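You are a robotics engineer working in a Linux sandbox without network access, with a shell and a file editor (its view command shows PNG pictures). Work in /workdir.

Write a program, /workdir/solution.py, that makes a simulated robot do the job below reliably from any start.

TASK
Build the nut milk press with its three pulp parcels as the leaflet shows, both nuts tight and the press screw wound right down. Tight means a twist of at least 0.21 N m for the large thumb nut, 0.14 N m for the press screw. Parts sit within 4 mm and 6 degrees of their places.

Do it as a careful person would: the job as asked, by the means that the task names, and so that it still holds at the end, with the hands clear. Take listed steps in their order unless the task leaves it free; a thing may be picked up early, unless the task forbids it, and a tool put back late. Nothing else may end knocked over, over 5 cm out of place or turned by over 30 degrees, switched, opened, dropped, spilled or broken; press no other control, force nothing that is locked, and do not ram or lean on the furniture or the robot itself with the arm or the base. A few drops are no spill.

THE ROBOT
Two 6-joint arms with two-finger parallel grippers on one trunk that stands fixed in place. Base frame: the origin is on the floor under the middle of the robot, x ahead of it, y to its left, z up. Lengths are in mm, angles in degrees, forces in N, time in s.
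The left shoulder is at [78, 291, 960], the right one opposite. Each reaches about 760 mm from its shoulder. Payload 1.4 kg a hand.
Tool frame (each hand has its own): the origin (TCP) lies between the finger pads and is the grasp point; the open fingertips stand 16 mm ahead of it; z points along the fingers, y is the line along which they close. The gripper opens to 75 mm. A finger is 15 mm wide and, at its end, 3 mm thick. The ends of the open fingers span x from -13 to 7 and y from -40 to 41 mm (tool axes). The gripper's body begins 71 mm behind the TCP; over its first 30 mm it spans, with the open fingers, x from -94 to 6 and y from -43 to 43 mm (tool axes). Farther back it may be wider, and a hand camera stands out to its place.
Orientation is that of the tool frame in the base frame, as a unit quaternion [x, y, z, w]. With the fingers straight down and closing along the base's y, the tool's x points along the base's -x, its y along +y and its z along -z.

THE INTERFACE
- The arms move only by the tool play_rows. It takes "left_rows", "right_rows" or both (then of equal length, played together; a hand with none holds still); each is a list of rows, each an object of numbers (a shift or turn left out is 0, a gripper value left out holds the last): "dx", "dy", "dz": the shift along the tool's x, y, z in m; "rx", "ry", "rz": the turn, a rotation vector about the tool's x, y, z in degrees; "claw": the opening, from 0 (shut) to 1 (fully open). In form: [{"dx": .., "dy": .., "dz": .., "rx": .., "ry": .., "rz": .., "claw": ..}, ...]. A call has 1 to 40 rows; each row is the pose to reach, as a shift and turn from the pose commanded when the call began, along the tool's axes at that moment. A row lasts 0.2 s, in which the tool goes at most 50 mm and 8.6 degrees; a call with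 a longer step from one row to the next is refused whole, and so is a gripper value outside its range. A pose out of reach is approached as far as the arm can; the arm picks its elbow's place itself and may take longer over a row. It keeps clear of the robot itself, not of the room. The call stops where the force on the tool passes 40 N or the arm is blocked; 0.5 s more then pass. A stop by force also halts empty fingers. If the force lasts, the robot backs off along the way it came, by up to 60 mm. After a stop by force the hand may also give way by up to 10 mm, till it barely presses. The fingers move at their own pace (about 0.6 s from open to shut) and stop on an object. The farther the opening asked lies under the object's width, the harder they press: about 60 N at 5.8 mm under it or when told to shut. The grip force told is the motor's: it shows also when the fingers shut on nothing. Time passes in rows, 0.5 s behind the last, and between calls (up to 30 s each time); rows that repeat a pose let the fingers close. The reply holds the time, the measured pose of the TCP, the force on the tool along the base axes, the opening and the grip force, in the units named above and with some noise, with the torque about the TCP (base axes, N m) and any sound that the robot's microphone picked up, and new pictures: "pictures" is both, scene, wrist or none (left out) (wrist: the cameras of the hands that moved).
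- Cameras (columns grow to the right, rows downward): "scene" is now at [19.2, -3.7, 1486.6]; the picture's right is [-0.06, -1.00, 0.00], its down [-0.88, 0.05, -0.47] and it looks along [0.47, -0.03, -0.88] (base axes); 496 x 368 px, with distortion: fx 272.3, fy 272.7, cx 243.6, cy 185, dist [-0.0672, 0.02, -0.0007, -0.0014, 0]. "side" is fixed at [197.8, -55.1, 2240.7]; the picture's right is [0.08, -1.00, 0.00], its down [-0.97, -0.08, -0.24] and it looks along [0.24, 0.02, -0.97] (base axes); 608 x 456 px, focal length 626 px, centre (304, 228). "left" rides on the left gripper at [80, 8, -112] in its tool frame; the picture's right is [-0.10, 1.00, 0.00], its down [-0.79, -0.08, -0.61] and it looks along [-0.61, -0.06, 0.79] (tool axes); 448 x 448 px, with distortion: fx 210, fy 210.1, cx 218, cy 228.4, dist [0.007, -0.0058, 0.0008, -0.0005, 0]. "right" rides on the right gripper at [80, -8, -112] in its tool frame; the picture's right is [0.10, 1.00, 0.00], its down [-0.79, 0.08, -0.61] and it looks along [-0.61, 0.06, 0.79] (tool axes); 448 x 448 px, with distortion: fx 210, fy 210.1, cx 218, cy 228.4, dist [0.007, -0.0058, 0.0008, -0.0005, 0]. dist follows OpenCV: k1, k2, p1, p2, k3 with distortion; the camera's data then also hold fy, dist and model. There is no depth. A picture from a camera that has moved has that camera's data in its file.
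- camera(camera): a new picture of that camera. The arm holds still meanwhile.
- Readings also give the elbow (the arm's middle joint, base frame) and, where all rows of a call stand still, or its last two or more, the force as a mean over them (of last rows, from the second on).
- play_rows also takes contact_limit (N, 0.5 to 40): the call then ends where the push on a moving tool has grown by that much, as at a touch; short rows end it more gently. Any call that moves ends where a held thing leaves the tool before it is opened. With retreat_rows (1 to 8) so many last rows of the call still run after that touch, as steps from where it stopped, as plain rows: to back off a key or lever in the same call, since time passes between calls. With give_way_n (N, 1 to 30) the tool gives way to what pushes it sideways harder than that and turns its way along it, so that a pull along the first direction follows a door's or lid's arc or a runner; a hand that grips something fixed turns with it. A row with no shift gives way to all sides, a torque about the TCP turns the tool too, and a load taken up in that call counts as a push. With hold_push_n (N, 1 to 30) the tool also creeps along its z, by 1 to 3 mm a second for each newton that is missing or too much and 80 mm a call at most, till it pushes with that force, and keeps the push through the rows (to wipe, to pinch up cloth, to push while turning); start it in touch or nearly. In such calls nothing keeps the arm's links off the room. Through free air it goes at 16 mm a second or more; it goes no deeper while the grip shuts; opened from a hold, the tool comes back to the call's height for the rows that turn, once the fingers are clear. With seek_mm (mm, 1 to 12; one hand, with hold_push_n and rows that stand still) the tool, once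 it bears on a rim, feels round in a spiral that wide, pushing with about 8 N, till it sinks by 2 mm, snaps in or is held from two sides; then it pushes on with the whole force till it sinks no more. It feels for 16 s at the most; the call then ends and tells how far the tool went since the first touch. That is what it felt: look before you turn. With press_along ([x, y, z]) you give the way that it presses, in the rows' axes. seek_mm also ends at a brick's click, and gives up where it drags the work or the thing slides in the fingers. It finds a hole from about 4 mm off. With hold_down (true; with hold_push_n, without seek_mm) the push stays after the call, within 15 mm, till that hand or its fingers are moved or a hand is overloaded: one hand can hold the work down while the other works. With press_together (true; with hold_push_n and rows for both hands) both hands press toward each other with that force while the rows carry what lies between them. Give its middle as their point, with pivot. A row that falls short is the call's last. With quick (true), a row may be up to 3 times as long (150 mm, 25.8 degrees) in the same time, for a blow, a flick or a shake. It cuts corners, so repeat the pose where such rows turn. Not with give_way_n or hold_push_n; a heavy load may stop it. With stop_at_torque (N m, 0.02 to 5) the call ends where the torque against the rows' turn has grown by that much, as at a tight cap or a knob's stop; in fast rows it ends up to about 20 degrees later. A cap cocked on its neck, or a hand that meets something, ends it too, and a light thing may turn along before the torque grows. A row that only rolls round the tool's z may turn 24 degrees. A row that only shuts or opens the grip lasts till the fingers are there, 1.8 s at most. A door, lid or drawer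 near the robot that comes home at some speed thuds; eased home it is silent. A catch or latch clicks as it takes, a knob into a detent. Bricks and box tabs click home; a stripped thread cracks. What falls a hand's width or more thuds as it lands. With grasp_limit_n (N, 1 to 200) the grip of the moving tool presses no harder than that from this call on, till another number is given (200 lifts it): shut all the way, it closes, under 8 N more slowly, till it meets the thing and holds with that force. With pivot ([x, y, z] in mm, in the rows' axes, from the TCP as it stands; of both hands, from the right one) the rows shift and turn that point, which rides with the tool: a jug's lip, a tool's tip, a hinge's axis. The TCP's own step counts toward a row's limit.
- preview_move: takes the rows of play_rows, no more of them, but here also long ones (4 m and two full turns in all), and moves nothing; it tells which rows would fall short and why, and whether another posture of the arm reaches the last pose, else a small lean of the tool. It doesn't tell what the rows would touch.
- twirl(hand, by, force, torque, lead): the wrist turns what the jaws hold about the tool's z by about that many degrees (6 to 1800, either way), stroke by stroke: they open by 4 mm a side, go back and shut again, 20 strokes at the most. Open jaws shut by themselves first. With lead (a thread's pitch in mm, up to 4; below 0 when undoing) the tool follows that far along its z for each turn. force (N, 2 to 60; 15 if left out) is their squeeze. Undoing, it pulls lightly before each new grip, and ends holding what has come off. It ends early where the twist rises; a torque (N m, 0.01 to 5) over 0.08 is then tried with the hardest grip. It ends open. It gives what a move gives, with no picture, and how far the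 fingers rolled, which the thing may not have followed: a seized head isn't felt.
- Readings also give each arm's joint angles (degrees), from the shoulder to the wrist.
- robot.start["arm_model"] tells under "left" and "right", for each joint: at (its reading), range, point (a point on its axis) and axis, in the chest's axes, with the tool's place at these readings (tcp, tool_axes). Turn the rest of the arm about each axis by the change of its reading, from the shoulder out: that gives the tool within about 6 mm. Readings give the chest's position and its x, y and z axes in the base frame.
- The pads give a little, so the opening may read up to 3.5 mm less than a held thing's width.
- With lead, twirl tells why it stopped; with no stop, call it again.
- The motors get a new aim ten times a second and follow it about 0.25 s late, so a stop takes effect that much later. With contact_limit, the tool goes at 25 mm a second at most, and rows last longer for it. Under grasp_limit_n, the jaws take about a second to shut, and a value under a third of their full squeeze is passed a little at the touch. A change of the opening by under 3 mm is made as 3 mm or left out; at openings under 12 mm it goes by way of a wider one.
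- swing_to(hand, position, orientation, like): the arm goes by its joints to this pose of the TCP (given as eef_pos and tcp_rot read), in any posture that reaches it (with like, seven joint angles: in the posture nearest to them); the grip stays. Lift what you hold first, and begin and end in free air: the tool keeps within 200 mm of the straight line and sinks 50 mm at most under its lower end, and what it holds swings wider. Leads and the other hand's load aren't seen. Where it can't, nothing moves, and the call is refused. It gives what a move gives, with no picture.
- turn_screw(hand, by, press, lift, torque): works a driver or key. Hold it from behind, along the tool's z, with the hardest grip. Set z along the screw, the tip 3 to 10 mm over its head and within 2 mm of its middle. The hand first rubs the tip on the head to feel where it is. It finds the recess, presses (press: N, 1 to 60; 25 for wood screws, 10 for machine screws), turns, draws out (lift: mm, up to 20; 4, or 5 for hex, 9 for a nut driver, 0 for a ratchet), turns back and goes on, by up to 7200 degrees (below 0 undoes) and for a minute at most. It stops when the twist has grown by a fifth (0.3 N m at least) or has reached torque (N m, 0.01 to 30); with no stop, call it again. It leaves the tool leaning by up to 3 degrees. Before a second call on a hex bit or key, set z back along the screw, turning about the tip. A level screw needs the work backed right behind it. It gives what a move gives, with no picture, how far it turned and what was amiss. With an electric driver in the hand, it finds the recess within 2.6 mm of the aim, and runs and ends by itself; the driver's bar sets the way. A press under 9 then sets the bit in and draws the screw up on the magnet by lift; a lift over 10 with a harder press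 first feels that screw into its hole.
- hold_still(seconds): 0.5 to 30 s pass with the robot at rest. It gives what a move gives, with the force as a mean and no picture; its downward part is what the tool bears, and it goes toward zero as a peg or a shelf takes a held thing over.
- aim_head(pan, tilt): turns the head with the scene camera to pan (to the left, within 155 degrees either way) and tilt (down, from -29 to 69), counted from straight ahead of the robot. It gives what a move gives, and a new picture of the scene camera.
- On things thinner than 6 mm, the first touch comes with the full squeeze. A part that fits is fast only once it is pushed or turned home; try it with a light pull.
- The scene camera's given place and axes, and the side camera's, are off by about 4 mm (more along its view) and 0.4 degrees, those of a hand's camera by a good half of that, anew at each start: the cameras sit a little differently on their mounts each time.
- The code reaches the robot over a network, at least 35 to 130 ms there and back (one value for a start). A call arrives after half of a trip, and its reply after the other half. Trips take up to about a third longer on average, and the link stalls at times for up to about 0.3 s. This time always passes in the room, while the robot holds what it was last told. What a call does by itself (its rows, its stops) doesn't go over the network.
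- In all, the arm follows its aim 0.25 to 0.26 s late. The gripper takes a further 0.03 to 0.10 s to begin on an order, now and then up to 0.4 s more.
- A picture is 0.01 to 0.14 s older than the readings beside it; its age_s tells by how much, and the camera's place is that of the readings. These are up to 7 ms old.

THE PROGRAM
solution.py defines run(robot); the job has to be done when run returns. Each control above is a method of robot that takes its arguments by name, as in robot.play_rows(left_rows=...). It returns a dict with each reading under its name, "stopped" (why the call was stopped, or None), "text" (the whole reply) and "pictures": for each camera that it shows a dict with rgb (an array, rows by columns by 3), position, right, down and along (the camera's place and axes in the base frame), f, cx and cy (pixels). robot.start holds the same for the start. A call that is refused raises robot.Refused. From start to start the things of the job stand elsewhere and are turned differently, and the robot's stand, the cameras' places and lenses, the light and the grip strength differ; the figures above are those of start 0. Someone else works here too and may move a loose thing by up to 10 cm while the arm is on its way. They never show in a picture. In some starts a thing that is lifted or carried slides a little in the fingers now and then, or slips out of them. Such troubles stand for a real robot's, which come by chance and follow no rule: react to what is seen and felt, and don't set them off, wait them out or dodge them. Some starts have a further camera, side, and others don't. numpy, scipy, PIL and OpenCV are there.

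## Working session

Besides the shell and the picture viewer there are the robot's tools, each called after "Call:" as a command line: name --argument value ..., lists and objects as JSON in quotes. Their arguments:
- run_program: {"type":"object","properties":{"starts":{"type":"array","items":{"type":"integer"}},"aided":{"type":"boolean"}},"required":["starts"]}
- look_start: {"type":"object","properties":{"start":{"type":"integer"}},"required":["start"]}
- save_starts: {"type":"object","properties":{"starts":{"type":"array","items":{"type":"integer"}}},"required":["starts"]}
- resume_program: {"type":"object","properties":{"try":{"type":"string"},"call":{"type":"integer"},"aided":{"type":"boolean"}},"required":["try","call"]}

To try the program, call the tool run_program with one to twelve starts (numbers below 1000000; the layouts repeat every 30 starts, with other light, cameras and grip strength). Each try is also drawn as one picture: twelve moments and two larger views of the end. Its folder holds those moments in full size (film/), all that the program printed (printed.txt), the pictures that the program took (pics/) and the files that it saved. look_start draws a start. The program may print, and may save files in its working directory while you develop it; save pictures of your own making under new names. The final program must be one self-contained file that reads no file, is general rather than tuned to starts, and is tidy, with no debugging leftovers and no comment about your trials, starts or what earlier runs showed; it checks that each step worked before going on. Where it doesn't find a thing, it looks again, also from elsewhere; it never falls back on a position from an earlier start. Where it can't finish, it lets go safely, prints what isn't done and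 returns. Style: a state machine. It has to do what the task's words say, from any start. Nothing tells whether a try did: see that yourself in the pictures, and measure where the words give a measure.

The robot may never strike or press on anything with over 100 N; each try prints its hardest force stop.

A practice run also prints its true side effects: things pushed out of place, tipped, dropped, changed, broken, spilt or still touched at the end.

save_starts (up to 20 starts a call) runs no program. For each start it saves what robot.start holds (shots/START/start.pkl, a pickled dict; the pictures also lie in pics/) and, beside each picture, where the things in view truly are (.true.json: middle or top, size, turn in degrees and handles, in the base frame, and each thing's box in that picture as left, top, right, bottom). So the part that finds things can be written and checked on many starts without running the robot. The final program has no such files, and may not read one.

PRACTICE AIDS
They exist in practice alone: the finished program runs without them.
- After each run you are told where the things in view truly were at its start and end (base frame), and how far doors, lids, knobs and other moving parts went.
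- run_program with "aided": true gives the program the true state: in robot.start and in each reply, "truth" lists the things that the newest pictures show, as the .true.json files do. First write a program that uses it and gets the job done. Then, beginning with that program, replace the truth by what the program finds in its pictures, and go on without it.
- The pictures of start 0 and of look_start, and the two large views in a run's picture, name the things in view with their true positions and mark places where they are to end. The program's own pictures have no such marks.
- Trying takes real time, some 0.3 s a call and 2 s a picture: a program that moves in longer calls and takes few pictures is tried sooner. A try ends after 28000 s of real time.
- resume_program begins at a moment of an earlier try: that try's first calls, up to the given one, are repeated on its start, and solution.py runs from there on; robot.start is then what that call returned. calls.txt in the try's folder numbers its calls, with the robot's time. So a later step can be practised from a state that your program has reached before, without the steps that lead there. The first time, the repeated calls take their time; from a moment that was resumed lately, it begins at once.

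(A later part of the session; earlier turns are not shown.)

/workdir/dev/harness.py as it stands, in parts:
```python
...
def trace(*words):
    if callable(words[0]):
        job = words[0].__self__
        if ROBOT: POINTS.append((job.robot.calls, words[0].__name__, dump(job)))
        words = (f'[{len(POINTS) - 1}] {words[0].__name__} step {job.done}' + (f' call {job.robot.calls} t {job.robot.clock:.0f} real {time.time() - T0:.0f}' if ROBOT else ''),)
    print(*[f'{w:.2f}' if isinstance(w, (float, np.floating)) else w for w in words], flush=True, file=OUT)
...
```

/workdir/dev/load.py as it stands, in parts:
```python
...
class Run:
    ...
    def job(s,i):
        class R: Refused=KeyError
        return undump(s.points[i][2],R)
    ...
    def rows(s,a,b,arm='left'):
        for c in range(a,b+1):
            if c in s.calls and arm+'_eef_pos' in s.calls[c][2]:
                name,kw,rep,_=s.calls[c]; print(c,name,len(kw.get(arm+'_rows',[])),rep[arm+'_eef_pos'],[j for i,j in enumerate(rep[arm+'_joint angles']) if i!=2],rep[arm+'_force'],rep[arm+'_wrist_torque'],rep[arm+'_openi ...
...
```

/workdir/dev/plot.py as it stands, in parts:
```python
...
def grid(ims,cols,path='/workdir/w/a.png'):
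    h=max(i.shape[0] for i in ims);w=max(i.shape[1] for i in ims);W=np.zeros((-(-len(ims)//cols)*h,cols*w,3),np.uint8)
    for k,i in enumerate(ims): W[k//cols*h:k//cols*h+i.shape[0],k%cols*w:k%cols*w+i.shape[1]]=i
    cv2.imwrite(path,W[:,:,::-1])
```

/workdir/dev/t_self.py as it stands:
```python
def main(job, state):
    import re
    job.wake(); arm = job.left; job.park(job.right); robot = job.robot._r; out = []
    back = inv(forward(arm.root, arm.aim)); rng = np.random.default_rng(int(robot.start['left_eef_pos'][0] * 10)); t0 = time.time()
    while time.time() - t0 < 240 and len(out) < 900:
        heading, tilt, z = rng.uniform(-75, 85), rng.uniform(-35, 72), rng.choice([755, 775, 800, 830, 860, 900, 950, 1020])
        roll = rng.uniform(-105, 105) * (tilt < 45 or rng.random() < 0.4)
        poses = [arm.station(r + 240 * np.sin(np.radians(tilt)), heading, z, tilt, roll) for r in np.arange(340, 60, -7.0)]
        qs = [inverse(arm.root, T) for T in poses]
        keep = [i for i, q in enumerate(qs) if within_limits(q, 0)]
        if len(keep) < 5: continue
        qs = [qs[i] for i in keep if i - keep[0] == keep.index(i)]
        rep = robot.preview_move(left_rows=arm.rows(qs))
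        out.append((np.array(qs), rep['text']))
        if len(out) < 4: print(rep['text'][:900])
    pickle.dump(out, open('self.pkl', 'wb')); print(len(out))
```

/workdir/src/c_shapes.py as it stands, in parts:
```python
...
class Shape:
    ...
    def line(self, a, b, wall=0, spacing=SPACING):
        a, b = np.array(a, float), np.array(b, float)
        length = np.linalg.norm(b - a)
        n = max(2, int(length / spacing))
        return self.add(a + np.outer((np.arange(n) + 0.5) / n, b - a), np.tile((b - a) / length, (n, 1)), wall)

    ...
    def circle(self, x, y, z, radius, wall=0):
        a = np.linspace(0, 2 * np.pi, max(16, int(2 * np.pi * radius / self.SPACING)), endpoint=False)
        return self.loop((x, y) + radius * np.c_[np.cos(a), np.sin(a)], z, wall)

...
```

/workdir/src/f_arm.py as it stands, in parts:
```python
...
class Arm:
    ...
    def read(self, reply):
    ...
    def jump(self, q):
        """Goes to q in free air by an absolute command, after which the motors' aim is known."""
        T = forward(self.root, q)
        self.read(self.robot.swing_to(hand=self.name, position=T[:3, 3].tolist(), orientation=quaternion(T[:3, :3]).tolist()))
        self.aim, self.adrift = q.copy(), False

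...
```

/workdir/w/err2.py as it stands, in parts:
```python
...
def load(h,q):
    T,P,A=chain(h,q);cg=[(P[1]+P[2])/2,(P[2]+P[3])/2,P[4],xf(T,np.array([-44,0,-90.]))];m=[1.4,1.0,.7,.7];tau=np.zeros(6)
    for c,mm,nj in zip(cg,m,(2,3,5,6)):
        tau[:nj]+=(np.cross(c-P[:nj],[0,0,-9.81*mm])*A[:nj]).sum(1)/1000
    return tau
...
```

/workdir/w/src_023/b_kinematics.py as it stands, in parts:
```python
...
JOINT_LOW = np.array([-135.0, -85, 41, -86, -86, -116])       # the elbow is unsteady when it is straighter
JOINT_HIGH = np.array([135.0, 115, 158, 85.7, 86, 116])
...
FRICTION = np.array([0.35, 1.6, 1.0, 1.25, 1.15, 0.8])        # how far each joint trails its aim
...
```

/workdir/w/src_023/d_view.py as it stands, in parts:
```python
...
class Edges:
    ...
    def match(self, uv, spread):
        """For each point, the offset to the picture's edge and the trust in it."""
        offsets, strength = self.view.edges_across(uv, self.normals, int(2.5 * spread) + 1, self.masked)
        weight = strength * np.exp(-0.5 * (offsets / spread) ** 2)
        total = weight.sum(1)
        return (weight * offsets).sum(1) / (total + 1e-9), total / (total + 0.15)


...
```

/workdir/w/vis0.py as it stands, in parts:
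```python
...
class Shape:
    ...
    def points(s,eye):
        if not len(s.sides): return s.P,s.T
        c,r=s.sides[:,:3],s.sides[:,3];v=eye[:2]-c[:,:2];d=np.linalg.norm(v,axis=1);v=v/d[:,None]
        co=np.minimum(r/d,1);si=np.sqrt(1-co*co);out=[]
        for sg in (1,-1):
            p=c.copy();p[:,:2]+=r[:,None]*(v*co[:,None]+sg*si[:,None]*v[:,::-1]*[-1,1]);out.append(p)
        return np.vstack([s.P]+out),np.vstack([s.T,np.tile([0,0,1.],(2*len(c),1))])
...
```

```bash
cd /workdir; cat > w/t2.py <<'E'
import glob,re,numpy as np,sys
for run in sys.argv[1:]:
  for d in sorted(glob.glob(f'/workdir/runs/{run}_start*')):
    fin=[];first=[]
    for l in open(d+'/trace.txt'):
        m=re.match(r'\s+trim \[(.*)\] (\S+)',l)
        if m: fin.append(float(m[2])); first.append(float(m[1].split()[0]))
    fin=np.array(fin);first=np.array(first)
    if len(fin): print(d[-12:],len(fin),'first %.1f'%np.median(first),'final med %.1f p90 %.1f max %.1f'%(np.median(fin),np.percentile(fin,90),fin.max()),'>4:',(fin>4).sum())
E
python w/t2.py 023 027; for f in a_geometry b_kinematics c_shapes d_view d_wfind e_world; do echo == $f; diff w/src_023/$f.py src/$f.py | grep -c '^[<>]'; done; cat src/b_kinematics.py
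```

```text
023_start114 99 first 1.9 final med 1.2 p90 2.4 max 4.2 >4: 1
023_start115 101 first 2.0 final med 1.1 p90 2.0 max 7.0 >4: 1
023_start116 104 first 1.9 final med 1.1 p90 2.3 max 14.5 >4: 4
023_start117 101 first 1.8 final med 1.2 p90 2.3 max 4.0 >4: 1
023_start118 10 first 2.2 final med 1.5 p90 3.3 max 3.5 >4: 0
023_start119 97 first 2.1 final med 1.3 p90 2.4 max 8.9 >4: 5
023_start120 97 first 1.9 final med 1.2 p90 2.3 max 6.2 >4: 1
023_start121 100 first 2.0 final med 1.2 p90 2.1 max 3.2 >4: 0
023_start122 81 first 2.1 final med 1.2 p90 2.0 max 3.0 >4: 0
023_start123 103 first 1.8 final med 1.2 p90 2.1 max 7.2 >4: 2
023_start124 94 first 1.7 final med 1.1 p90 2.1 max 3.3 >4: 0
023_start125 147 first 1.6 final med 1.1 p90 1.5 max 4.0 >4: 1
027_start126 120 first 3.2 final med 1.7 p90 7.8 max 18.7 >4: 29
027_start127 103 first 2.2 final med 1.1 p90 2.4 max 14.1 >4: 7
027_start128 6 first 1.5 final med 1.4 p90 1.8 max 2.0 >4: 0
027_start129 6 first 2.5 final med 0.8 p90 2.0 max 2.5 >4: 0
027_start130 97 first 1.8 final med 1.2 p90 2.1 max 5.5 >4: 1
027_start131 6 first 2.9 final med 1.2 p90 1.7 max 2.1 >4: 0
027_start132 98 first 1.9 final med 1.1 p90 2.1 max 4.6 >4: 1
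027_start133 14 first 1.9 final med 1.5 p90 2.0 max 3.1 >4: 0
027_start134 109 first 2.1 final med 1.4 p90 10.9 max 24.4 >4: 26
027_start135 56 first 3.2 final med 1.7 p90 6.1 max 16.1 >4: 11
027_start136 8 first 1.9 final med 0.7 p90 1.5 max 2.1 >4: 0
027_start137 89 first 1.9 final med 1.2 p90 2.3 max 8.5 >4: 1
== a_geometry
4
== b_kinematics
0
== c_shapes
8
== d_view
0
== d_wfind
78
== e_world
34


# ------------------------------------------------------------------ arm kinematics

UPPER_ARM, FOREARM, WRIST_LINK = 264.0, np.array([245.0, 0.0, 60.0]), 74.0
SHOULDER = np.array([20.0, 0.0, 0.0])
WRIST_TO_TCP = np.array([44.0, 0.0, 166.3])
JOINT_LOW = np.array([-135.0, -85, 41, -86, -86, -116])       # the elbow is unsteady when it is straighter
JOINT_HIGH = np.array([135.0, 115, 158, 85.7, 86, 116])
STIFFNESS = np.radians([80.0, 80, 80, 10, 10, 10])            # N m per degree
FRICTION = np.array([0.35, 1.6, 1.0, 1.25, 1.15, 0.8])        # how far each joint trails its aim
SAG = np.array([0.0, -0.25, -0.3, 0.0, 0.0, 0.0])
PLAY = np.array([0.11, 0, 0, 0, 0.05, 0])                     # half the slack between a motor and its link
STILL = np.array([0.03, 0.03, 0.03, 0.05, 0.06, 0.12])        # steps too small to bother a joint with


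def chain(root, q):
    """The tool pose, and a point on and the direction of each joint's axis."""
    R = rot('z', q[0])
    points, axes = [root, root + R @ SHOULDER], [R[:, 2]] + 3 * [R[:, 1]]
    R = R @ rot('y', q[1])
    points.append(points[-1] + UPPER_ARM * R[:, 2])
    R = R @ rot('y', q[2] - 90)
    points.append(points[-1] + R @ FOREARM)
    R = R @ rot('y', q[3] - 90)
    points += 2 * [points[-1] - WRIST_LINK * R[:, 2]]
    axes.append(R[:, 0])
    R = R @ rot('x', q[4]) @ DOWN @ rot('z', q[5])
    axes.append(R[:, 2])
    return pose(R, points[-1] + R @ WRIST_TO_TCP), np.array(points), np.array(axes)


def forward(root, q):
    return chain(root, q)[0]


def jacobian(root, q):
    """Tool shift (m) and turn (rad) for one radian of each joint."""
    T, points, axes = chain(root, q)
    return np.vstack([np.cross(axes, T[:3, 3] - points).T / 1000, axes.T])


def inverse(root, T):
    """Joint angles of the elbow-up posture; None beyond the arm's length."""
    wrist = T[:3, 3] - T[:3, :3] @ WRIST_TO_TCP - root
    swing = bearing(wrist)
    R = rot('z', -swing) @ T[:3, :3]
    side = np.degrees(np.arcsin(np.clip(R[1, 2], -1, 1)))
    pitch = np.degrees(np.arctan2(-R[0, 2], -R[2, 2]))
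    roll = bearing(((rot('y', pitch) @ rot('x', side) @ DOWN).T @ R)[:, 0])
    out = np.hypot(wrist[0], wrist[1]) - SHOULDER[0] + WRIST_LINK * np.sin(np.radians(pitch))
    up = wrist[2] + WRIST_LINK * np.cos(np.radians(pitch))
    lower = np.linalg.norm(FOREARM)
    cosine = (out ** 2 + up ** 2 - UPPER_ARM ** 2 - lower ** 2) / (2 * UPPER_ARM * lower)
    if abs(cosine) > 1:
        return None
    bend = np.arccos(cosine)
    lift = np.degrees(np.arctan2(out, up) - np.arctan2(lower * np.sin(bend), UPPER_ARM + lower * cosine))
    elbow = np.degrees(bend + np.arctan2(FOREARM[2], FOREARM[0]))
    return np.array([swing, lift, elbow, pitch + 180 - lift - elbow, side, roll])


def room_of(q):
    """How far each joint is from its limits. A stretched arm is unsteady with the wrist bent right down."""
    return np.minimum(q - JOINT_LOW, JOINT_HIGH - q - (0, 0, 0, 0.12 * max(0, 55 - q[2]), 0, 0))


def within_limits(q, margin=0.0):
    return q is not None and room_of(q).min() >= margin
```

```bash
cd /workdir; export OMP_NUM_THREADS=1 OPENBLAS_NUM_THREADS=1; sed -n 1,200p dev/harness.py | head -80; cat > w/t1.py <<'E'
exec(open('/workdir/dev/load.py').read())
for s in (126,134,135,130,132):
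    r=Run(f'027_start{s}')
    for i in (5,len(r.points)//3,len(r.points)//2,len(r.points)-8):
        J=r.job(i)
        print(s,r.points[i][:2],'fric',J.left.friction/FRICTION,'sag',J.left.sag,'thr',(J.left.threshold/FRICTION).ravel())
    print(' right',J.right.friction/FRICTION,J.right.sag,(J.right.threshold/FRICTION).ravel())
r=Run('027_start126'); print(type(r.sent), r.sent[1017])
E
python w/t1.py
```

```text
# ---- development harness
import sys, pickle, time, traceback, io, zlib, base64
np.set_printoptions(precision=1, suppress=True, linewidth=220)
class Logged:
    def __init__(s, robot, calls=0):
        s._r = robot; s.log = [('start', {}, robot.start)]; s.start = robot.start; s.Refused = robot.Refused; s.calls = calls; s.clock = 0
    def __getattr__(s, name):
        f = getattr(s._r, name)
        def call(**kw):
            s.calls += 1
            rep = f(**kw); s.clock = rep.get('clock', s.clock)
            odd = {k: v for k, v in rep.items() if k not in s.start and k not in ('text', 'pictures', 'stopped') and 'mean' not in k and 'allow a' not in k and k != 'taken'}
            if odd and OUT is not sys.stdout: print('     ~', s.calls, str(odd)[:260], file=OUT)
            s.log.append((name, kw, dict(rep, pictures={c: dict(p, rgb=cv2.imencode('.png', p['rgb'])[1]) for c, p in (rep.get('pictures') or {}).items()}), s.calls)); return rep
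        return call
class Saver(pickle.Pickler):
    def persistent_id(s, o):
        if isinstance(o, Logged) or (isinstance(o, type) and o.__name__ == "R"): return ('robot',)
        if isinstance(o, Shape): return ('shape', [k for k, v in SHAPES.items() if v is o][0])
        if isinstance(o, Grasp): return next((('grasp', k, g.hold.x, g.hold.y, g.T.round(1).tolist()) for k, v in GRASPS.items() for g in v if g is o), None)
        if isinstance(o, type) and globals().get(o.__name__) is o: return ('class', o.__name__)
class Loader(pickle.Unpickler):
    def persistent_load(s, p):
        if p[0] == 'robot': return s.robot
        if p[0] == 'shape': return SHAPES[p[1]]
        if p[0] == 'class': return globals()[p[1]]
        return min(GRASPS[p[1]], key=lambda g: np.abs((g.T - p[4]) * [30, 30, 30, 1]).sum())
def dump(job):
    f = io.BytesIO(); replies = [a.reply for a in job.arms]
    for a in job.arms: a.reply = {k: v for k, v in a.reply.items() if k != 'pictures'}
    Saver(f).dump(job); return zlib.compress(f.getvalue())
def undump(data, robot):
    l = Loader(io.BytesIO(zlib.decompress(data))); l.robot = robot; return l.load()
POINTS, LOOKED, ROBOT, OUT = [], [], None, sys.stdout
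def note(*words):
    print(f'<{ROBOT.calls}>' if ROBOT else '', *words, flush=True)
    if OUT is not sys.stdout: print(*words, file=OUT)
def trace(*words):
    if callable(words[0]):
        job = words[0].__self__
        if ROBOT: POINTS.append((job.robot.calls, words[0].__name__, dump(job)))
        words = (f'[{len(POINTS) - 1}] {words[0].__name__} step {job.done}' + (f' call {job.robot.calls} t {job.robot.clock:.0f} real {time.time() - T0:.0f}' if ROBOT else ''),)
    print(*[f'{w:.2f}' if isinstance(w, (float, np.floating)) else w for w in words], flush=True, file=OUT)
T0 = time.time()
_take_in = Arm.take_in
def take_in(arm, view):
    _take_in(arm, view)
    if ROBOT: LOOKED.append((view.call, arm.name, view.q, view.opening, view.T, arm.mount, [(t.kind, t.place, t.quality, bool(t.arm), t.fitted) for t in arm.world.known]))
    return view
Arm.take_in = take_in
_view, _send, SENT = Arm.view, Arm.send, {}
def view_(arm):
    view = _view(arm); view.call = ROBOT.calls; return view
def send_(arm, aims, *a, **k):
    try: _send(arm, aims, *a, **k)
    finally: SENT[ROBOT.calls] = (arm.name, np.array(aims), arm.q, arm.pose, arm.held and arm.held.place, sys._getframe(1).f_code.co_name + '<' + sys._getframe(2).f_code.co_name)
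Arm.view, Arm.send = view_, send_
RESUME = None
def main(job, state): job.run(state)
def run(robot):
    global ROBOT, T0, OUT
    OUT = open('trace.txt', 'w')
    T0 = time.time(); R = ROBOT = Logged(robot, RESUME[0] if RESUME else 0)
    try:
        if RESUME:
            job = undump(base64.b64decode(RESUME[2]), R); state = getattr(job, RESUME[1])
            for step, new in zip(job.steps, leaflet()): step.__dict__.update({k: v for k, v in new.__dict__.items() if k not in ('thing', 'heights', 'fits') or k not in step.__dict__})
            job.__dict__.setdefault('errand', None)
            for arm in job.arms: arm.__dict__.setdefault('adrift', False); arm.__dict__.setdefault('shunned', [])
        else: job = Job(R); state = job.wake
        main(job, state)
    except Exception: traceback.print_exc(limit=-2)
    print('END', job.done); OUT.close()
    pickle.dump(dict(log=R.log, points=POINTS, looked=LOOKED, sent=SENT), open('log.pkl', 'wb'))
126 (76, 'place_base') fric [1.65 1.01 0.95 0.96 1.   1.14] sag [-0.06 -0.06 -0.24 -0.03  0.05  0.04] thr [1.89 1.54 1.5  1.09 1.77 1.46 1.5  1.57 1.5  1.65 1.48 1.62]
126 (563, 'search') fric [1.7  0.83 1.44 1.21 1.03 1.  ] sag [-0.12 -0.57  0.58  0.05  0.39 -0.06] thr [2.5  2.12 1.5  1.89 1.43 2.   1.5  1.89 2.5  1.   2.27 2.5 ]
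126 (968, 'search') fric [1.68 0.83 0.82 1.43 1.05 1.09] sag [-0.14 -0.65  0.73  0.46  0.75  0.16] thr [2.5  2.34 1.5  2.5  1.71 2.13 2.5  1.76 2.5  1.33 1.73 2.26]
126 (2038, 'wind') fric [1.7  0.87 0.82 1.02 1.31 1.34] sag [-0.06 -0.15  0.06  0.07  0.79  0.02] thr [2.5  1.76 2.5  1.74 2.5  2.03 2.5  1.62 1.81 1.27 1.12 2.5 ]
 right [1.44 0.83 0.94 0.83 1.12 1.07] [ 0.03 -0.06 -0.12  0.22  0.08 -0.04] [2.04 1.83 2.05 1.42 1.86 1.48 2.5  1.54 1.27 1.94 1.57 2.26]
134 (76, 'place_base') fric [1.05 0.96 0.76 0.88 0.98 1.12] sag [-0.07 -0.04 -0.06 -0.11 -0.01  0.02] thr [1.5  1.5  1.5  1.42 1.5  1.66 1.5  1.53 1.49 1.53 1.59 1.5 ]
134 (724, 'recover') fric [1.42 1.15 1.7  1.46 0.98 1.16] sag [ 0.52 -0.61  0.63 -0.41  0.37 -0.32] thr [2.5  1.86 2.1  2.5  1.57 2.43 2.5  1.95 2.5  1.   2.08 1.3 ]
134 (939, 'recover') fric [0.85 1.25 1.17 1.28 1.04 1.24] sag [ 0.48 -0.41  0.62  0.    0.51 -0.84] thr [2.5  1.86 2.21 2.5  1.92 2.5  2.5  2.02 2.5  1.   1.75 2.5 ]
134 (1783, 'wind') fric [1.46 0.93 0.85 0.86 0.9  1.17] sag [ 0.1  -0.23 -0.01 -0.01  0.43 -0.13] thr [2.5  1.64 2.44 1.5  2.23 1.47 2.5  1.67 1.89 1.58 1.01 2.08]
 right [1.7  0.89 1.13 1.14 1.06 1.22] [-0.14  0.02 -0.17 -0.14 -0.03 -0.12] [1.5  1.77 1.55 1.67 1.59 1.9  1.5  1.46 1.5  1.65 1.5  1.59]
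135 (74, 'place_base') fric [1.13 0.98 0.91 0.79 1.   0.94] sag [ 0.02 -0.12 -0.13 -0.14 -0.    0.03] thr [1.5  1.5  1.5  1.43 1.5  1.5  1.5  1.54 1.5  1.44 1.49 1.5 ]
135 (484, 'recover') fric [0.9  1.01 1.08 0.81 0.84 1.05] sag [ 0.13  0.19 -0.29 -0.23 -0.08  0.08] thr [1.5  1.87 1.29 1.79 1.5  1.47 2.05 1.63 2.11 1.12 1.58 1.49]
135 (739, 'check') fric [1.08 1.09 0.78 0.55 0.79 1.04] sag [ 0.18  0.08 -0.4   0.2  -0.   -0.4 ] thr [1.5  1.87 2.5  1.13 1.49 2.48 2.5  1.63 2.5  1.76 1.51 1.07]
135 (1124, 'fetch') fric [1.11 1.11 0.71 0.6  0.83 1.15] sag [ 0.11  0.14 -0.75  0.74  0.04 -0.57] thr [2.09 1.98 2.5  1.4  2.36 1.41 2.5  1.91 2.44 2.26 1.06 2.5 ]
 right [1.39 0.96 1.19 0.81 0.93 1.  ] [ 0.01  0.12 -0.32 -0.03  0.05  0.02] [1.94 1.76 1.5  1.02 1.74 1.3  1.83 1.55 1.78 1.57 1.46 1.5 ]
130 (73, 'place_base') fric [1.22 1.1  1.16 1.05 1.04 1.23] sag [-0.11 -0.01 -0.31 -0.05  0.05 -0.01] thr [1.5  1.52 1.5  1.5  1.5  1.5  1.5  1.5  1.5  1.45 1.56 1.5 ]
130 (658, 'fetch') fric [1.65 1.05 0.86 1.   1.1  1.17] sag [-0.23 -0.04 -0.27 -0.03  0.02 -0.21] thr [1.5  1.63 1.54 1.69 1.85 1.8  2.5  2.01 1.57 2.11 1.93 1.74]
130 (874, 'advance') fric [0.96 1.05 0.69 0.88 1.08 1.05] sag [-0.1  -0.02 -0.27  0.19  0.13 -0.13] thr [1.5  1.56 1.46 1.39 2.02 1.68 2.5  2.   1.58 1.9  1.7  1.78]
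130 (1596, 'wind') fric [1.43 0.91 0.79 1.09 1.09 0.59] sag [ 0.1  -0.03 -0.36  0.09  0.09  0.35] thr [2.42 1.77 2.45 1.54 2.12 1.72 2.5  1.95 1.32 2.24 1.61 2.5 ]
 right [1.56 0.87 1.05 1.16 1.01 1.21] [-0.07 -0.02 -0.13 -0.06  0.    0.03] [1.5  1.68 1.47 1.59 1.85 1.54 1.91 1.54 1.58 2.12 1.8  1.75]
132 (74, 'place_base') fric [1.57 1.05 0.77 0.94 1.01 1.12] sag [ 0.   -0.1  -0.27 -0.01  0.03  0.01] thr [1.5  1.5  1.58 1.5  1.5  1.66 1.5  1.56 1.5  1.49 1.5  1.5 ]
132 (563, 'check') fric [1.43 0.91 0.9  0.98 1.16 1.11] sag [-0.01  0.04 -0.28  0.12  0.11 -0.2 ] thr [2.5  1.55 1.63 1.56 1.99 1.58 2.27 1.5  1.43 1.93 1.76 2.03]
132 (824, 'fit') fric [1.52 0.93 0.86 1.03 1.15 1.15] sag [-0.07 -0.14 -0.38  0.03  0.04 -0.14] thr [2.5  1.92 1.62 1.51 1.79 1.46 2.27 1.74 1.54 1.8  1.8  1.8 ]
132 (1443, 'wind') fric [1.64 0.92 1.1  1.15 1.11 1.28] sag [ 0.05 -0.17 -0.36  0.13 -0.01 -0.  ] thr [2.5  1.64 1.52 1.82 1.91 1.69 2.5  1.66 1.77 1.7  1.99 2.1 ]
 right [1.2  0.84 0.95 0.85 1.   0.98] [-0.1   0.05 -0.33  0.19 -0.01 -0.04] [2.25 1.99 1.5  1.03 1.67 1.5  1.5  1.47 1.1  1.58 1.6  1.68]
<class 'dict'> ('left', array([[  4.27,  65.82,  54.65,  52.82,   9.67, 109.33],
       [  4.27,  65.82,  52.35,  55.98,  12.2 , 107.75]]), array([  4.45,  67.11,  49.91,  56.11,  11.05, 107.6 ]), array([[  0.22,   0.97,   0.07, 608.54],
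       [  0.95,  -0.23,   0.23, 419.71],
       [  0.24,   0.02,  -0.97, 778.61],
       [  0.  ,   0.  ,   0.  ,   1.  ]]), None, 'pulse<trim')
```

```bash
cd /workdir; export OMP_NUM_THREADS=1 OPENBLAS_NUM_THREADS=1; cat dev/plot.py | head -30; cat > w/t1.py <<'E'
exec(open('/workdir/dev/load.py').read())
def lag(s,run='027',arm='left'):
    r=Run(f'{run}_start{s}'); rows=[]
    for c,(name,aims,q,P,held,who) in sorted(r.sent.items()):
        if name==arm and who.startswith('follow<go'): rows.append(np.r_[c,aims[-1]-q])
    return np.array(rows),[c for c,e in r.calls.items() if e[0]=='swing_to' and e[1]['hand']==arm]
ims=[]
for s in (126,134,135,132):
    L,j=lag(s); print(s,j)
    im=np.full((6*110,700,3),255,np.uint8)
    for k in range(6):
        y0=k*110+55; cv2.line(im,(0,y0),(700,y0),(180,180,180))
        for c,v in zip(L[:,0],L[:,k+1]): cv2.circle(im,(int(c/3),int(y0-np.clip(v,-3.6,3.6)*15)),2,(0,0,200),-1)
    for c in j: cv2.line(im,(c//3,0),(c//3,660),(255,0,0))
    for c in range(0,2100,300): cv2.putText(im,str(c),(c//3,12),0,.4,(0,0,0))
    ims.append(im)
grid(ims,2)
E
python w/t1.py
```

```text
import numpy as np, cv2
def plot(series, w=600, h=400, title='', lines=True):
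    im=np.full((h,w,3),255,np.uint8);X=np.concatenate([s[0] for s in series]);Y=np.concatenate([s[1] for s in series])
    x0,x1,y0,y1=X.min(),X.max()+1e-9,Y.min(),Y.max()+1e-9
    f=lambda x,y:(int(45+(x-x0)/(x1-x0)*(w-55)),int(h-25-(y-y0)/(y1-y0)*(h-45)))
    def ticks(a,b):
        s=10**np.floor(np.log10((b-a)/3));s*=[1,2,5][int(np.searchsorted([8,16],(b-a)/s))];return np.arange(np.ceil(a/s)*s,b,s)
    for t in ticks(x0,x1): cv2.line(im,f(t,y0),f(t,y1),(220,220,220));cv2.putText(im,'%g'%round(t,5),(f(t,y0)[0]-10,h-8),0,.4,(0,0,0))
    for t in ticks(y0,y1): cv2.line(im,f(x0,t),f(x1,t),(220,220,220));cv2.putText(im,'%g'%round(t,5),(2,f(x0,t)[1]+4),0,.4,(0,0,0))
    for s,c in zip(series,[(200,0,0),(0,0,220),(0,140,0),(160,0,160),(0,150,150),(0,0,0)]*9):
        p=[f(x,y) for x,y in zip(s[0],s[1])]
        if lines: cv2.polylines(im,[np.array(p)],False,c,1,cv2.LINE_AA)
        for q in p: cv2.circle(im,q,2,c,-1)
    cv2.putText(im,title,(50,14),0,.5,(0,0,0));return im
def grid(ims,cols,path='/workdir/w/a.png'):
    h=max(i.shape[0] for i in ims);w=max(i.shape[1] for i in ims);W=np.zeros((-(-len(ims)//cols)*h,cols*w,3),np.uint8)
    for k,i in enumerate(ims): W[k//cols*h:k//cols*h+i.shape[0],k%cols*w:k%cols*w+i.shape[1]]=i
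    cv2.imwrite(path,W[:,:,::-1])
126 [1, 114, 1681, 1934, 2101]
134 [1, 1242, 1501, 1713, 1845]
135 [1]
132 [1, 1118, 1343, 1504]
```

View /workdir/w/a.png

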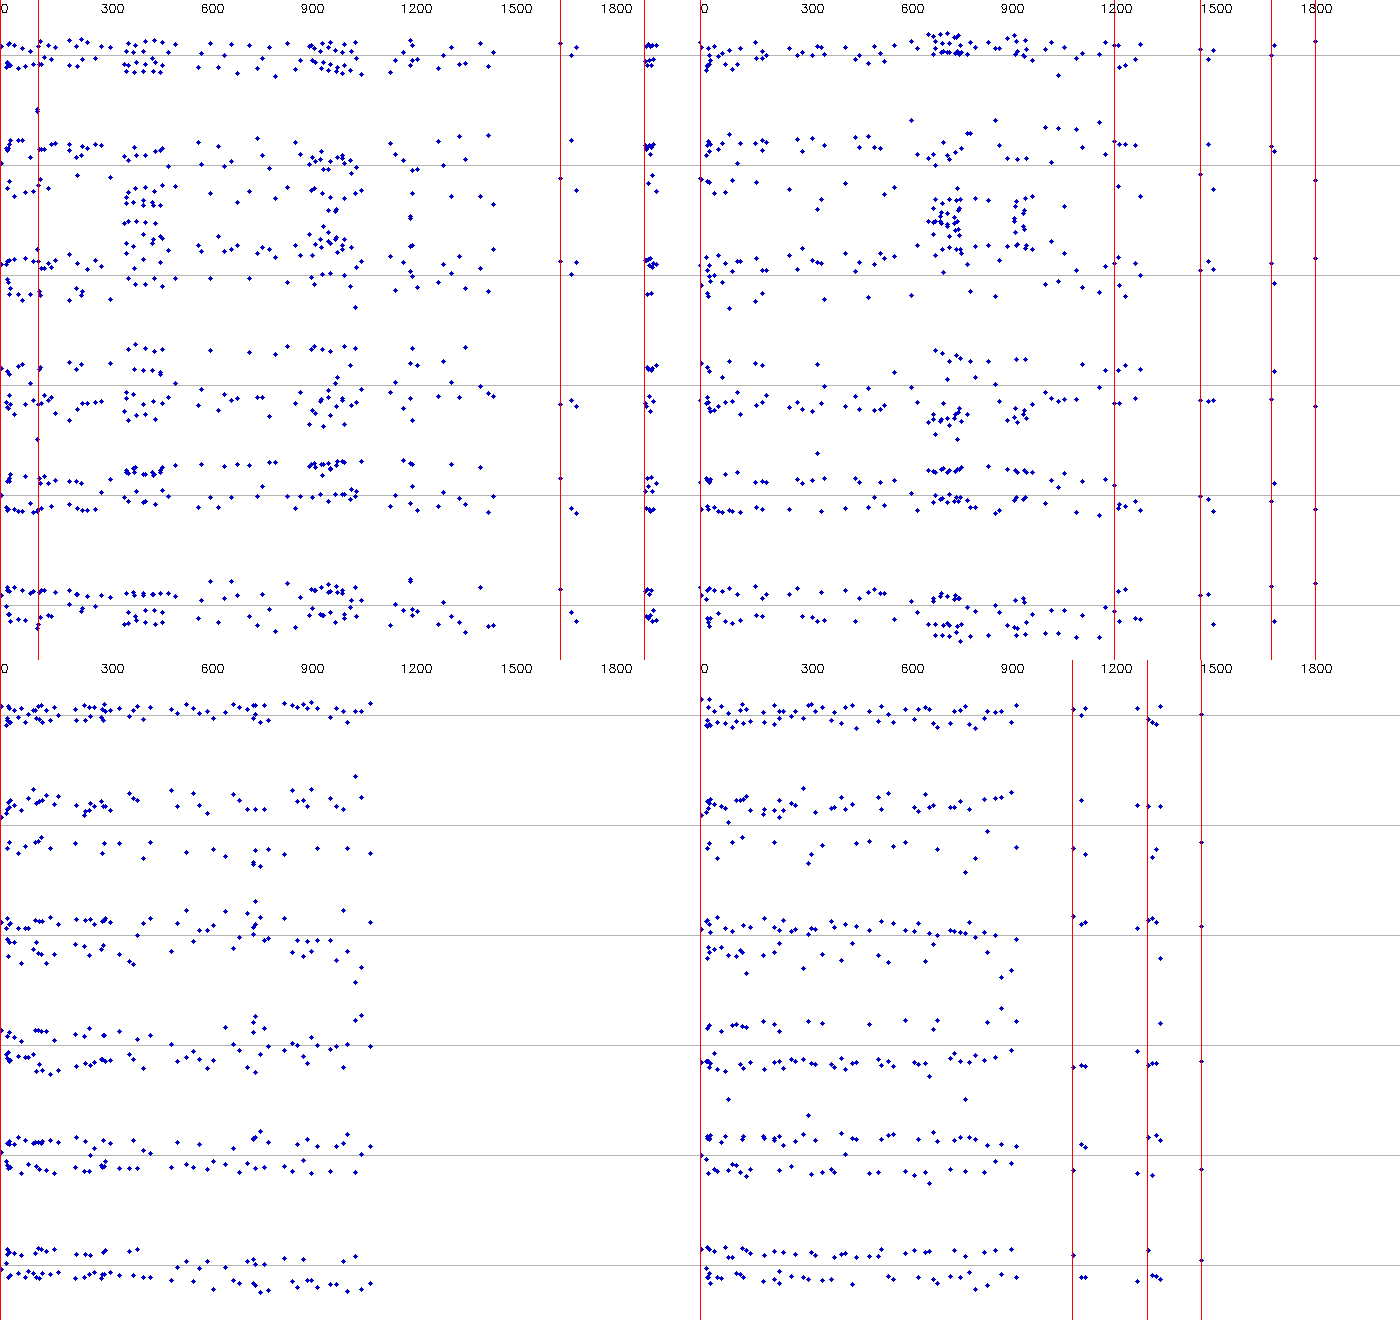

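```bash
cd /workdir; export OMP_NUM_THREADS=1 OPENBLAS_NUM_THREADS=1; cat > w/t1.py <<'E'
exec(open('/workdir/dev/load.py').read())
r=Run('027_start134')
for c in range(268,345):
    if c in r.sent:
        name,aims,q,P,held,who=r.sent[c]
        if name=='left' and ('follow' in who or (aims>JOINT_HIGH).any()): print(c,who,len(aims),'over',np.maximum(aims-JOINT_HIGH,JOINT_LOW-aims).max(0).clip(-9,9).round(1),'lag',(aims[-1]-q).round(2))
r=Run('027_start126')
for c in (114,1681,1934): print(r.calls[c][2]['clock']-r.calls[c-1][2]['clock'], np.subtract(r.calls[c][2]['left_eef_pos'],r.calls[c-1][2]['left_eef_pos']), r.calls[c][2]['text'][-200:])
E
python w/t1.py
```

```text
268 follow<go 16 over [-9.  -9.  -9.  -1.8 -9.  -9. ] lag [ 0.44 -1.6   1.3  -1.47 -0.93  0.73]
292 follow<go 34 over [-9.  -9.  -9.  -8.2 -9.  -9. ] lag [-0.02  1.68  0.4  -1.14  1.02  1.08]
294 follow<take 5 over [-9. -9. -9. -9. -9. -9.] lag [ 0.71  1.84  0.4  -0.99 -1.14  0.77]
296 follow<take 6 over [-9. -9. -9. -9. -9. -9.] lag [ 0.46  1.94  0.44 -0.94 -0.    0.1 ]
304 follow<take 6 over [-9. -9. -9. -9. -9. -9.] lag [ 0.01 -1.8  -1.58  1.22  0.02  0.  ]
307 follow<go 28 over [-9.  -9.   0.5 -2.1 -9.  -9. ] lag [ 0.16  0.91  1.78 -1.65  0.74 -0.77]
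310 follow<land 6 over [-9. -9. -9. -9. -9. -9.] lag [ 0.38 -2.36  0.6  -0.89 -1.23  0.85]
323 follow<land 7 over [-9. -9. -9. -9. -9. -9.] lag [-0.01  1.47 -0.25  0.02 -0.05  0.03]
326 follow<fit 5 over [-9. -9. -9. -9. -9. -9.] lag [ 0.42 -1.72  1.74 -2.36 -1.32  0.03]
332 follow<release 5 over [-9. -9. -9. -9. -9. -9.] lag [-0.01 -1.97 -0.66  0.89 -0.08  0.03]
333 follow<release 5 over [-9. -9. -9. -9. -9. -9.] lag [ 0.03 -2.08 -0.79  1.02 -0.08  0.03]
336 follow<go 21 over [-9.  -9.  -2.7 -9.  -9.  -9. ] lag [-0.02  1.75  0.96 -1.76  0.94 -0.85]
338 follow<take 5 over [-9. -9. -9. -9. -9. -9.] lag [ 0.5   1.1   2.04 -2.35  1.09  0.87]
341 follow<take 6 over [-9. -9. -9. -9. -9. -9.] lag [ 0.03  1.85  0.68 -1.38 -0.89  0.05]
0.8000000000000114 [0.4 0.4 0. ] 4, -8.2, 0.0, 99.6, 79.1, 90.2, -0.6]
right_elbow: [56.0, -283.0, 1220.9]
chest position: [0.0, 0.1, 960.1]
chest axes: [[1.0, 0.0, 0.0], [0.0, 1.0, 0.0], [0.0, 0.0, 1.0]]
head pan, tilt: [12.0, 54.9]
0.8000000000001819 [ 0.4  1.8 -0.9] 
right_elbow: [55.0, -280.1, 1221.1]
chest position: [0.0, 0.1, 960.1]
chest axes: [[1.0, 0.0, 0.0], [0.0, 1.0, 0.0], [0.0, 0.0, 1.0]]
head pan, tilt: [12.0, 54.9]
stops so far: 1, the hardest at 40 N
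0.8000000000001819 [ 0.7  0.2 -0.9] 
right_elbow: [55.1, -281.0, 1221.1]
chest position: [0.0, 0.1, 960.1]
chest axes: [[1.0, 0.0, 0.0], [0.0, 1.0, 0.0], [0.0, 0.0, 1.0]]
head pan, tilt: [12.0, 54.9]
stops so far: 1, the hardest at 40 N
```

```bash
cd /workdir; export OMP_NUM_THREADS=1 OPENBLAS_NUM_THREADS=1; cat > w/t1.py <<'E'
exec(open('/workdir/dev/load.py').read())
r=Run('027_start126')
for c in range(330,340):
    if c in r.sent:
        name,aims,q,P,held,who=r.sent[c]
        print(c,name,who,len(aims),'q',q.round(1),'first',(aims[0]-q).round(1),'lag',(aims[-1]-q).round(2),P[:3,3].round(1))
print()
r=Run('027_start134')
for c in range(1225,1243):
    if c in r.sent:
        name,aims,q,P,held,who=r.sent[c]
        print(c,name,who,len(aims),'q',q.round(1),'lag',(aims[-1]-q).round(2),P[:3,3].round(1))
E
python w/t1.py; grep -n -B12 "passed its limit" runs/027_start134/trace.txt | grep -v "~" | cut -c1-150 | head -14;  for s in 127 130 135 137; do grep -B7 "Trouble" runs/027_start$s/trace.txt | grep -v "~\|no grasp for\|recover\|search\|missing\|fetch step 13" | cut -c1-130; echo; done | head -120
```

```text
330 left follow<go 15 q [75.2 -8.3 99.7 78.   0.1  0.4] first [-68.3  21.1  15.5 -29.9  -2.3  -1.3] lag [ 0.5  -0.82 -1.6   1.45  1.02  0.52] [ 124.8  516.4 1027. ]
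331 right follow<go 24 q [16.7 58.1 67.5 22.7 -4.7  2.4] first [-89.2 -63.4  30.   53.5   3.3  -3.1] lag [-0.12  2.37 -4.8   0.64 -1.17  0.99] [ 608.7 -138.5  790.5]
333 right follow<take 5 q [16.  61.6 67.  20.  -4.4  2.4] first [ 0.1 -1.4 -1.4  1.2 -1.5  1. ] lag [-0.49  2.15 -4.39  0.32  1.05  0.85] [ 610.1 -144.4  765.4]
334 right pulse<trim 2 q [16.  61.3 67.5 18.2 -4.6  2.4] first [-0.1  0.3 -3.2 -1.  -2.   1.5] lag [-0.06  0.33 -1.98  1.14 -0.16  0.17] [ 614.5 -143.5  768.6]
335 right pulse<trim 2 q [16.  61.1 68.7 18.  -4.6  2.4] first [-0.1  0.2 -3.9  2.7 -2.1  1.7] lag [-0.06  0.19 -2.46  0.62 -0.16  0.15] [ 609.4 -145.   763.6]
336 right pulse<trim 2 q [16.  61.5 68.  19.5 -4.7  2.5] first [-0.1  3.2 -5.1  5.5 -2.2  2. ] lag [-0.06  0.99 -4.5   1.9  -0.09  0.12] [ 606.5 -146.   761.3]
337 right pulse<trim 2 q [16.  61.1 68.8 17.8 -4.7  2.5] first [-0.1  0.3 -4.4 -0.4 -2.2  2. ] lag [-0.06  0.35 -2.93  1.23 -0.06  0.06] [ 609.7 -145.1  763.4]
338 right follow<take 5 q [16.  62.  68.4 18.1 -4.7  2.5] first [-0.1  1.3 -2.   1.  -0.1  0.1] lag [-0.06  3.76 -5.75  2.26  1.3   0.84] [ 607.5 -145.7  756.4]
339 left relax<clear_hands 2 q [75.2 -8.3 99.7 77.9  0.1  0.3] first [ 0.1 -0.  -0.2  0.1  0.1  0.1] lag [ 0.09 -0.05 -0.25  0.11  0.15  0.12] [ 125.2  516.6 1027. ]

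1225 left pulse<align 2 q [32.6 26.4 69.3 84.6  1.6 37.7] lag [ 0.23 -0.46  1.87 -0.54  0.46 -1.2 ] [343.9 516.3 993.6]
1226 left pulse<align 2 q [32.6 26.4 68.3 85.6  1.6 37.7] lag [ 0.23 -0.33  1.61 -0.23  0.46 -1.2 ] [343.6 516.2 998.3]
1227 left pulse<align 2 q [32.6 26.4 67.8 85.9  1.6 37.7] lag [ 0.23 -0.35  1.01  0.46  0.46 -1.19] [ 343.7  516.2 1000.3]
1228 left pulse<align 2 q [32.6 26.4 67.3 86.4  1.6 37.7] lag [ 0.23 -0.4   1.05  0.43  0.46 -1.2 ] [ 343.4  516.1 1002.2]
1229 left relax<inspect 1 q [32.6 26.4 66.6 86.5  1.6 37.8] lag [ 0.23 -0.36  1.27  0.23  0.46 -1.31] [ 345.2  517.3 1004.9]
1231 left pulse<align 2 q [32.6 26.4 66.4 86.4  1.8 37.7] lag [ 0.23 -0.31  0.79  1.74  0.47 -1.1 ] [ 346.2  518.1 1006. ]
1232 left pulse<align 2 q [32.6 26.4 66.  86.5  1.8 37.7] lag [ 0.23 -0.4   0.93  1.86  0.46 -1.19] [ 346.9  518.5 1007.3]
1233 left pulse<align 2 q [32.6 26.4 65.4 86.5  1.8 37.7] lag [ 0.23 -0.38  1.13  2.21  0.46 -1.2 ] [ 348.4  519.6 1009.4]
1234 left pulse<align 2 q [32.6 26.4 64.7 86.4  1.8 37.7] lag [ 0.23 -0.35  1.22  2.82  0.46 -1.2 ] [ 350.4  520.9 1012. ]
1235 left pulse<align 2 q [32.6 26.4 64.7 86.4  1.8 37.7] lag [ 0.23 -0.35  0.6   3.51  0.46 -1.2 ] [ 350.7  521.1 1012.1]
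1236 left pulse<align 2 q [32.6 26.4 64.2 86.4  1.8 37.8] lag [ 0.23 -0.37  1.03  3.53  0.46 -1.29] [ 351.9  521.9 1014. ]
1237 left pulse<align 2 q [32.6 26.4 63.9 86.4  1.8 37.8] lag [ 0.23 -0.35  0.87  4.01  0.46 -1.2 ] [ 352.8  522.5 1015.2]
1238 left pulse<align 2 q [32.6 26.4 63.5 86.4  1.8 37.7] lag [ 0.23 -0.39  0.91  4.29  0.46 -1.1 ] [ 353.7  523.  1016.4]
1239 left follow<land 7 q [32.6 34.6 63.1 86.9  1.8 37.7] lag [ 0.23  3.14  1.36 -0.11  0.46 -1.1 ] [357.4 525.1 969.1]
1240 left relax<clear_hands 2 q [32.6 34.5 63.1 86.9  1.8 37.5] lag [ 0.23 -0.34  0.52  0.35  0.4  -1.  ] [357.2 525.1 969.2]
1241 left follow<back_off 6 q [32.6 31.2 63.1 84.2  1.9 37.4] lag [ 0.23 -2.22  0.56 -1.33  0.38 -0.91] [365.4 530.5 987.7]
740-   at grasp [ 8.7 -0.3 -0.6 -0.1  0.4  0. ]
741-   closed 19.50 31.20
742-     held 0.80 0.75 0.83 0.78 [-1.1 -0.1  2.4  0.9 -2.3  0. ]
743-   lifted 0.83 [ 0.8 -0.4  0.7 -0.1 -0.6 -0. ] z 36.77
744-[110] fit step 13 call 1214 t 1681 real 1701
745-     held 0.83 0.72 0.84 0.73 [ 1.6  0.2 -2.8 -0.5  1.5 -0. ]
746-     held 0.80 0.71 0.84 0.73 [-0.7  0.3  0.6  1.1  0.7  0. ]
747-   hover 0.82 0.82 [ 0.6 -0.4  8.6 -0.1  0.2 -0.1]
748-     align [0.8 2.8 1.3 0.5 1.  1.9 2.2 2.7]
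749-     held 0.84 0.75 0.83 0.76 [-3.3 -0.3  5.   0.8 -1.8  0. ]
750-   hover 0.84 0.83 [ 2.5  1.3 35.7  0.8 -0.5 -0. ]
751-     align [ 6.   7.4  8.5 11.  14.2 14.6 16.6 18. ]
753:Trouble: the left arm was stopped: stopped in row 6 (left hand): the force on the tool passed its limit at 40 N (the readings are from after the s
     held 0.81 0.70 0.81 0.72 [ 1.4  0.1 -2.5 -0.2  1.5 -0. ]
   put [ 0.5 -1.3  1.1 -0.2  0.2 -0.1]
[6] place_base step 0 call 95 t 151 real 165
   base [631.1  51.7] -80.18 362 [600.7 702.5]
   plan 0000000011111 [354.3 332.9] -82.15 ['bar']
   shift bar left 178.49 tilt 30 -20 0 [372.  330.2] 77.36 [634. 504.] 30.00
   confirm bar 0.30 False 59.39
Trouble: the bar has been moved
--
     tug 15.38 (-40+0j) (46+14j) up -2.78 slip (-5+1j) 0.77 [-0.9  1.5 -1.2] [398.9 328.7] -78.14
     tug 14.68 (-36+0j) (41+13j) up -2.57 slip (-5+1j) 0.81 [-0.5  3.8 -1.4] [375.5 323.2] -88.91
[14] place_base step 0 call 206 t 335 real 398
   base [375.5 323.2] -88.91 352 [362.4 353.1]
   plan 0 [364.  321.7] -85.14 []
   post 0 125 55 0.80 14.70
Trouble: the left arm was stopped: out of reach
[17] place_base step 0 call 225 t 368 real 428
   base [375.8 323. ] -88.59 354 [362.1 353.9]
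   plan 0 [364.3 321.5] -84.82 []
Trouble: the base is not where it was
--
   take tilt 22 0 0 [438.5 -99.2] -45.54
   confirm parcel 0.86 False 0.00
     trim [1.3] 1.31
     trim [2.2 3.8 0.6] 0.60
   at grasp [-0.3  0.2 -0.5 -0.  -0.1  0.1]
   closed 50.60 3.20
Trouble: the left arm was stopped: stopped in row 6 (left hand): the held thing left the tool; the commanded pose is now the measu
--
   fetch parcel best 11.78 plan None
   shift parcel right 40.62 tilt 0 0 0 [ 475.9 -220.3] 8.00 [452. -42.] -45.00
   confirm parcel 0.85 False 0.00
     trim [15.1 12.4 13.1 13.4] 13.42
     trim [14.2 12.2 13.1 13.8] 14.11
   at grasp [-11.1  -5.6  -6.7  -0.   -1.3   0.6]
   closed 0.00 41.60
Trouble: the jaws missed the parcel
--
   shift parcel right 44.46 tilt 0 0 0 [ 474.2 -214.4] 10.59 [452. -42.] -45.00
   confirm parcel 0.85 False 0.00
     trim [15.5 13.1 12.9 13.6] 11.91
     trim [13.3 12.1 13.2 12.9] 13.20
   at grasp [-10.3  -6.4  -5.2   0.   -1.7   0.7]
   closed 48.30 5.40
Trouble: the right arm was stopped: stopped in row 3 (right hand): the held thing left the tool; the commanded pose is now the mea

     align [2.5 1.2]
     held 0.80 0.74 0.80 0.74 [ 0.1  0.  -0.1  0.1 -0.1 -0. ]
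   hover 0.79 0.86 [ 0.2  1.4  4.4 -0.1 -0.6 -0. ]
     align [1.5 0.2]
   lowered [ 0.   0.4 -6.6 -2.1 -0.1 -0.1]
     held 0.77 0.66 0.77 0.68 [ 2.9 -0.   0.1 -0.  -0.8  0. ]
   seen 0.75 [ 0.3 -0.2 -5.6 -2.  -2.1 -0.1] proud -0.41
Trouble: the rack does not go in
--
   put [ 0.3 -1.8 -0.5 -0.2 -0.1 -0.1]
[44] fetch step 7 call 658 t 862 real 1028
   fetch rack best 6.84 plan 9.24
   take tilt 8 0 0 [481.6 193.5] 44.86
   confirm rack 0.76 False 24.18
Trouble: the rack has been moved

   free 0.73 0.60 [0.7 0.5 0.3] 1.78 False
[18] advance step 0 call 303 t 504 real 614
Step 1 done: cup
[19] fetch step 1 call 303 t 504 real 614
   fetch sieve best 0.16 plan 0.30
   take tilt 0 0 0 [397.8  68. ] -30.22
   confirm sieve 0.35 True 0.00
Trouble: the sieve has been moved
--
     trim [4.3 3.3 1.1] 1.10
     trim [2.4 2.4 0.4] 0.41
   at grasp [-0.3 -0.3 -0.   0.4 -0.6  0.1]
   closed 54.80 54.60
     held 0.81 0.67 0.82 0.69 [-0.3  0.2  0.5 -0.2 -0.  -0.2]
   lifted 0.81 [1.  0.2 0.3 0.5 0.5 0.3] z 30.94
Trouble: the right arm was stopped: stopped in row 6 (right hand): the held thing left the tool; the commanded pose is now the mea
--
   fetch rack best 6.84 plan 39.52
   shift rack left 52.54 tilt 38 0 0 [551.3 674.8] 29.93 [382. 616.] 90.00
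   confirm rack 0.86 False 11.63
     trim [1.9] 1.89
     trim [3.5 5.2 5.  5.1] 5.19
   at grasp [-5.   0.2 -1.5  0.2 -0.3 -0.1]
   closed 0.00 36.60
Trouble: the jaws missed the rack
--
   down [-1.   0.9  1.8  0.3 -0.6  0.1]
[89] check step 12 call 1106 t 1642 real 1728
   lies 0.82 0.70 [-0.6 -0.7] let go [-0.6 -0.6 -0.2]
   free 0.82 0.70 [-0.7 -0.5  0.1] 2.28 False
[90] advance step 12 call 1108 t 1642 real 1730
Step 13 done: collar

   lifted 0.84 [-0.5 -0.1  0.6  0.1 -0.1 -0.1] z 34.04
     held 0.85 0.79 0.85 0.79 [-0.   0.1  0.   0.3  0.1 -0. ]
   put [-0.4  0.4  0.3 -0.   0.2  0.2]
[24] fetch step 3 call 334 t 489 real 579
   fetch short rack best 32.28 plan 35.32
   take tilt 8 0 0 [256.3  97.4] -119.93
Trouble: the left arm was stopped: out of reach
```

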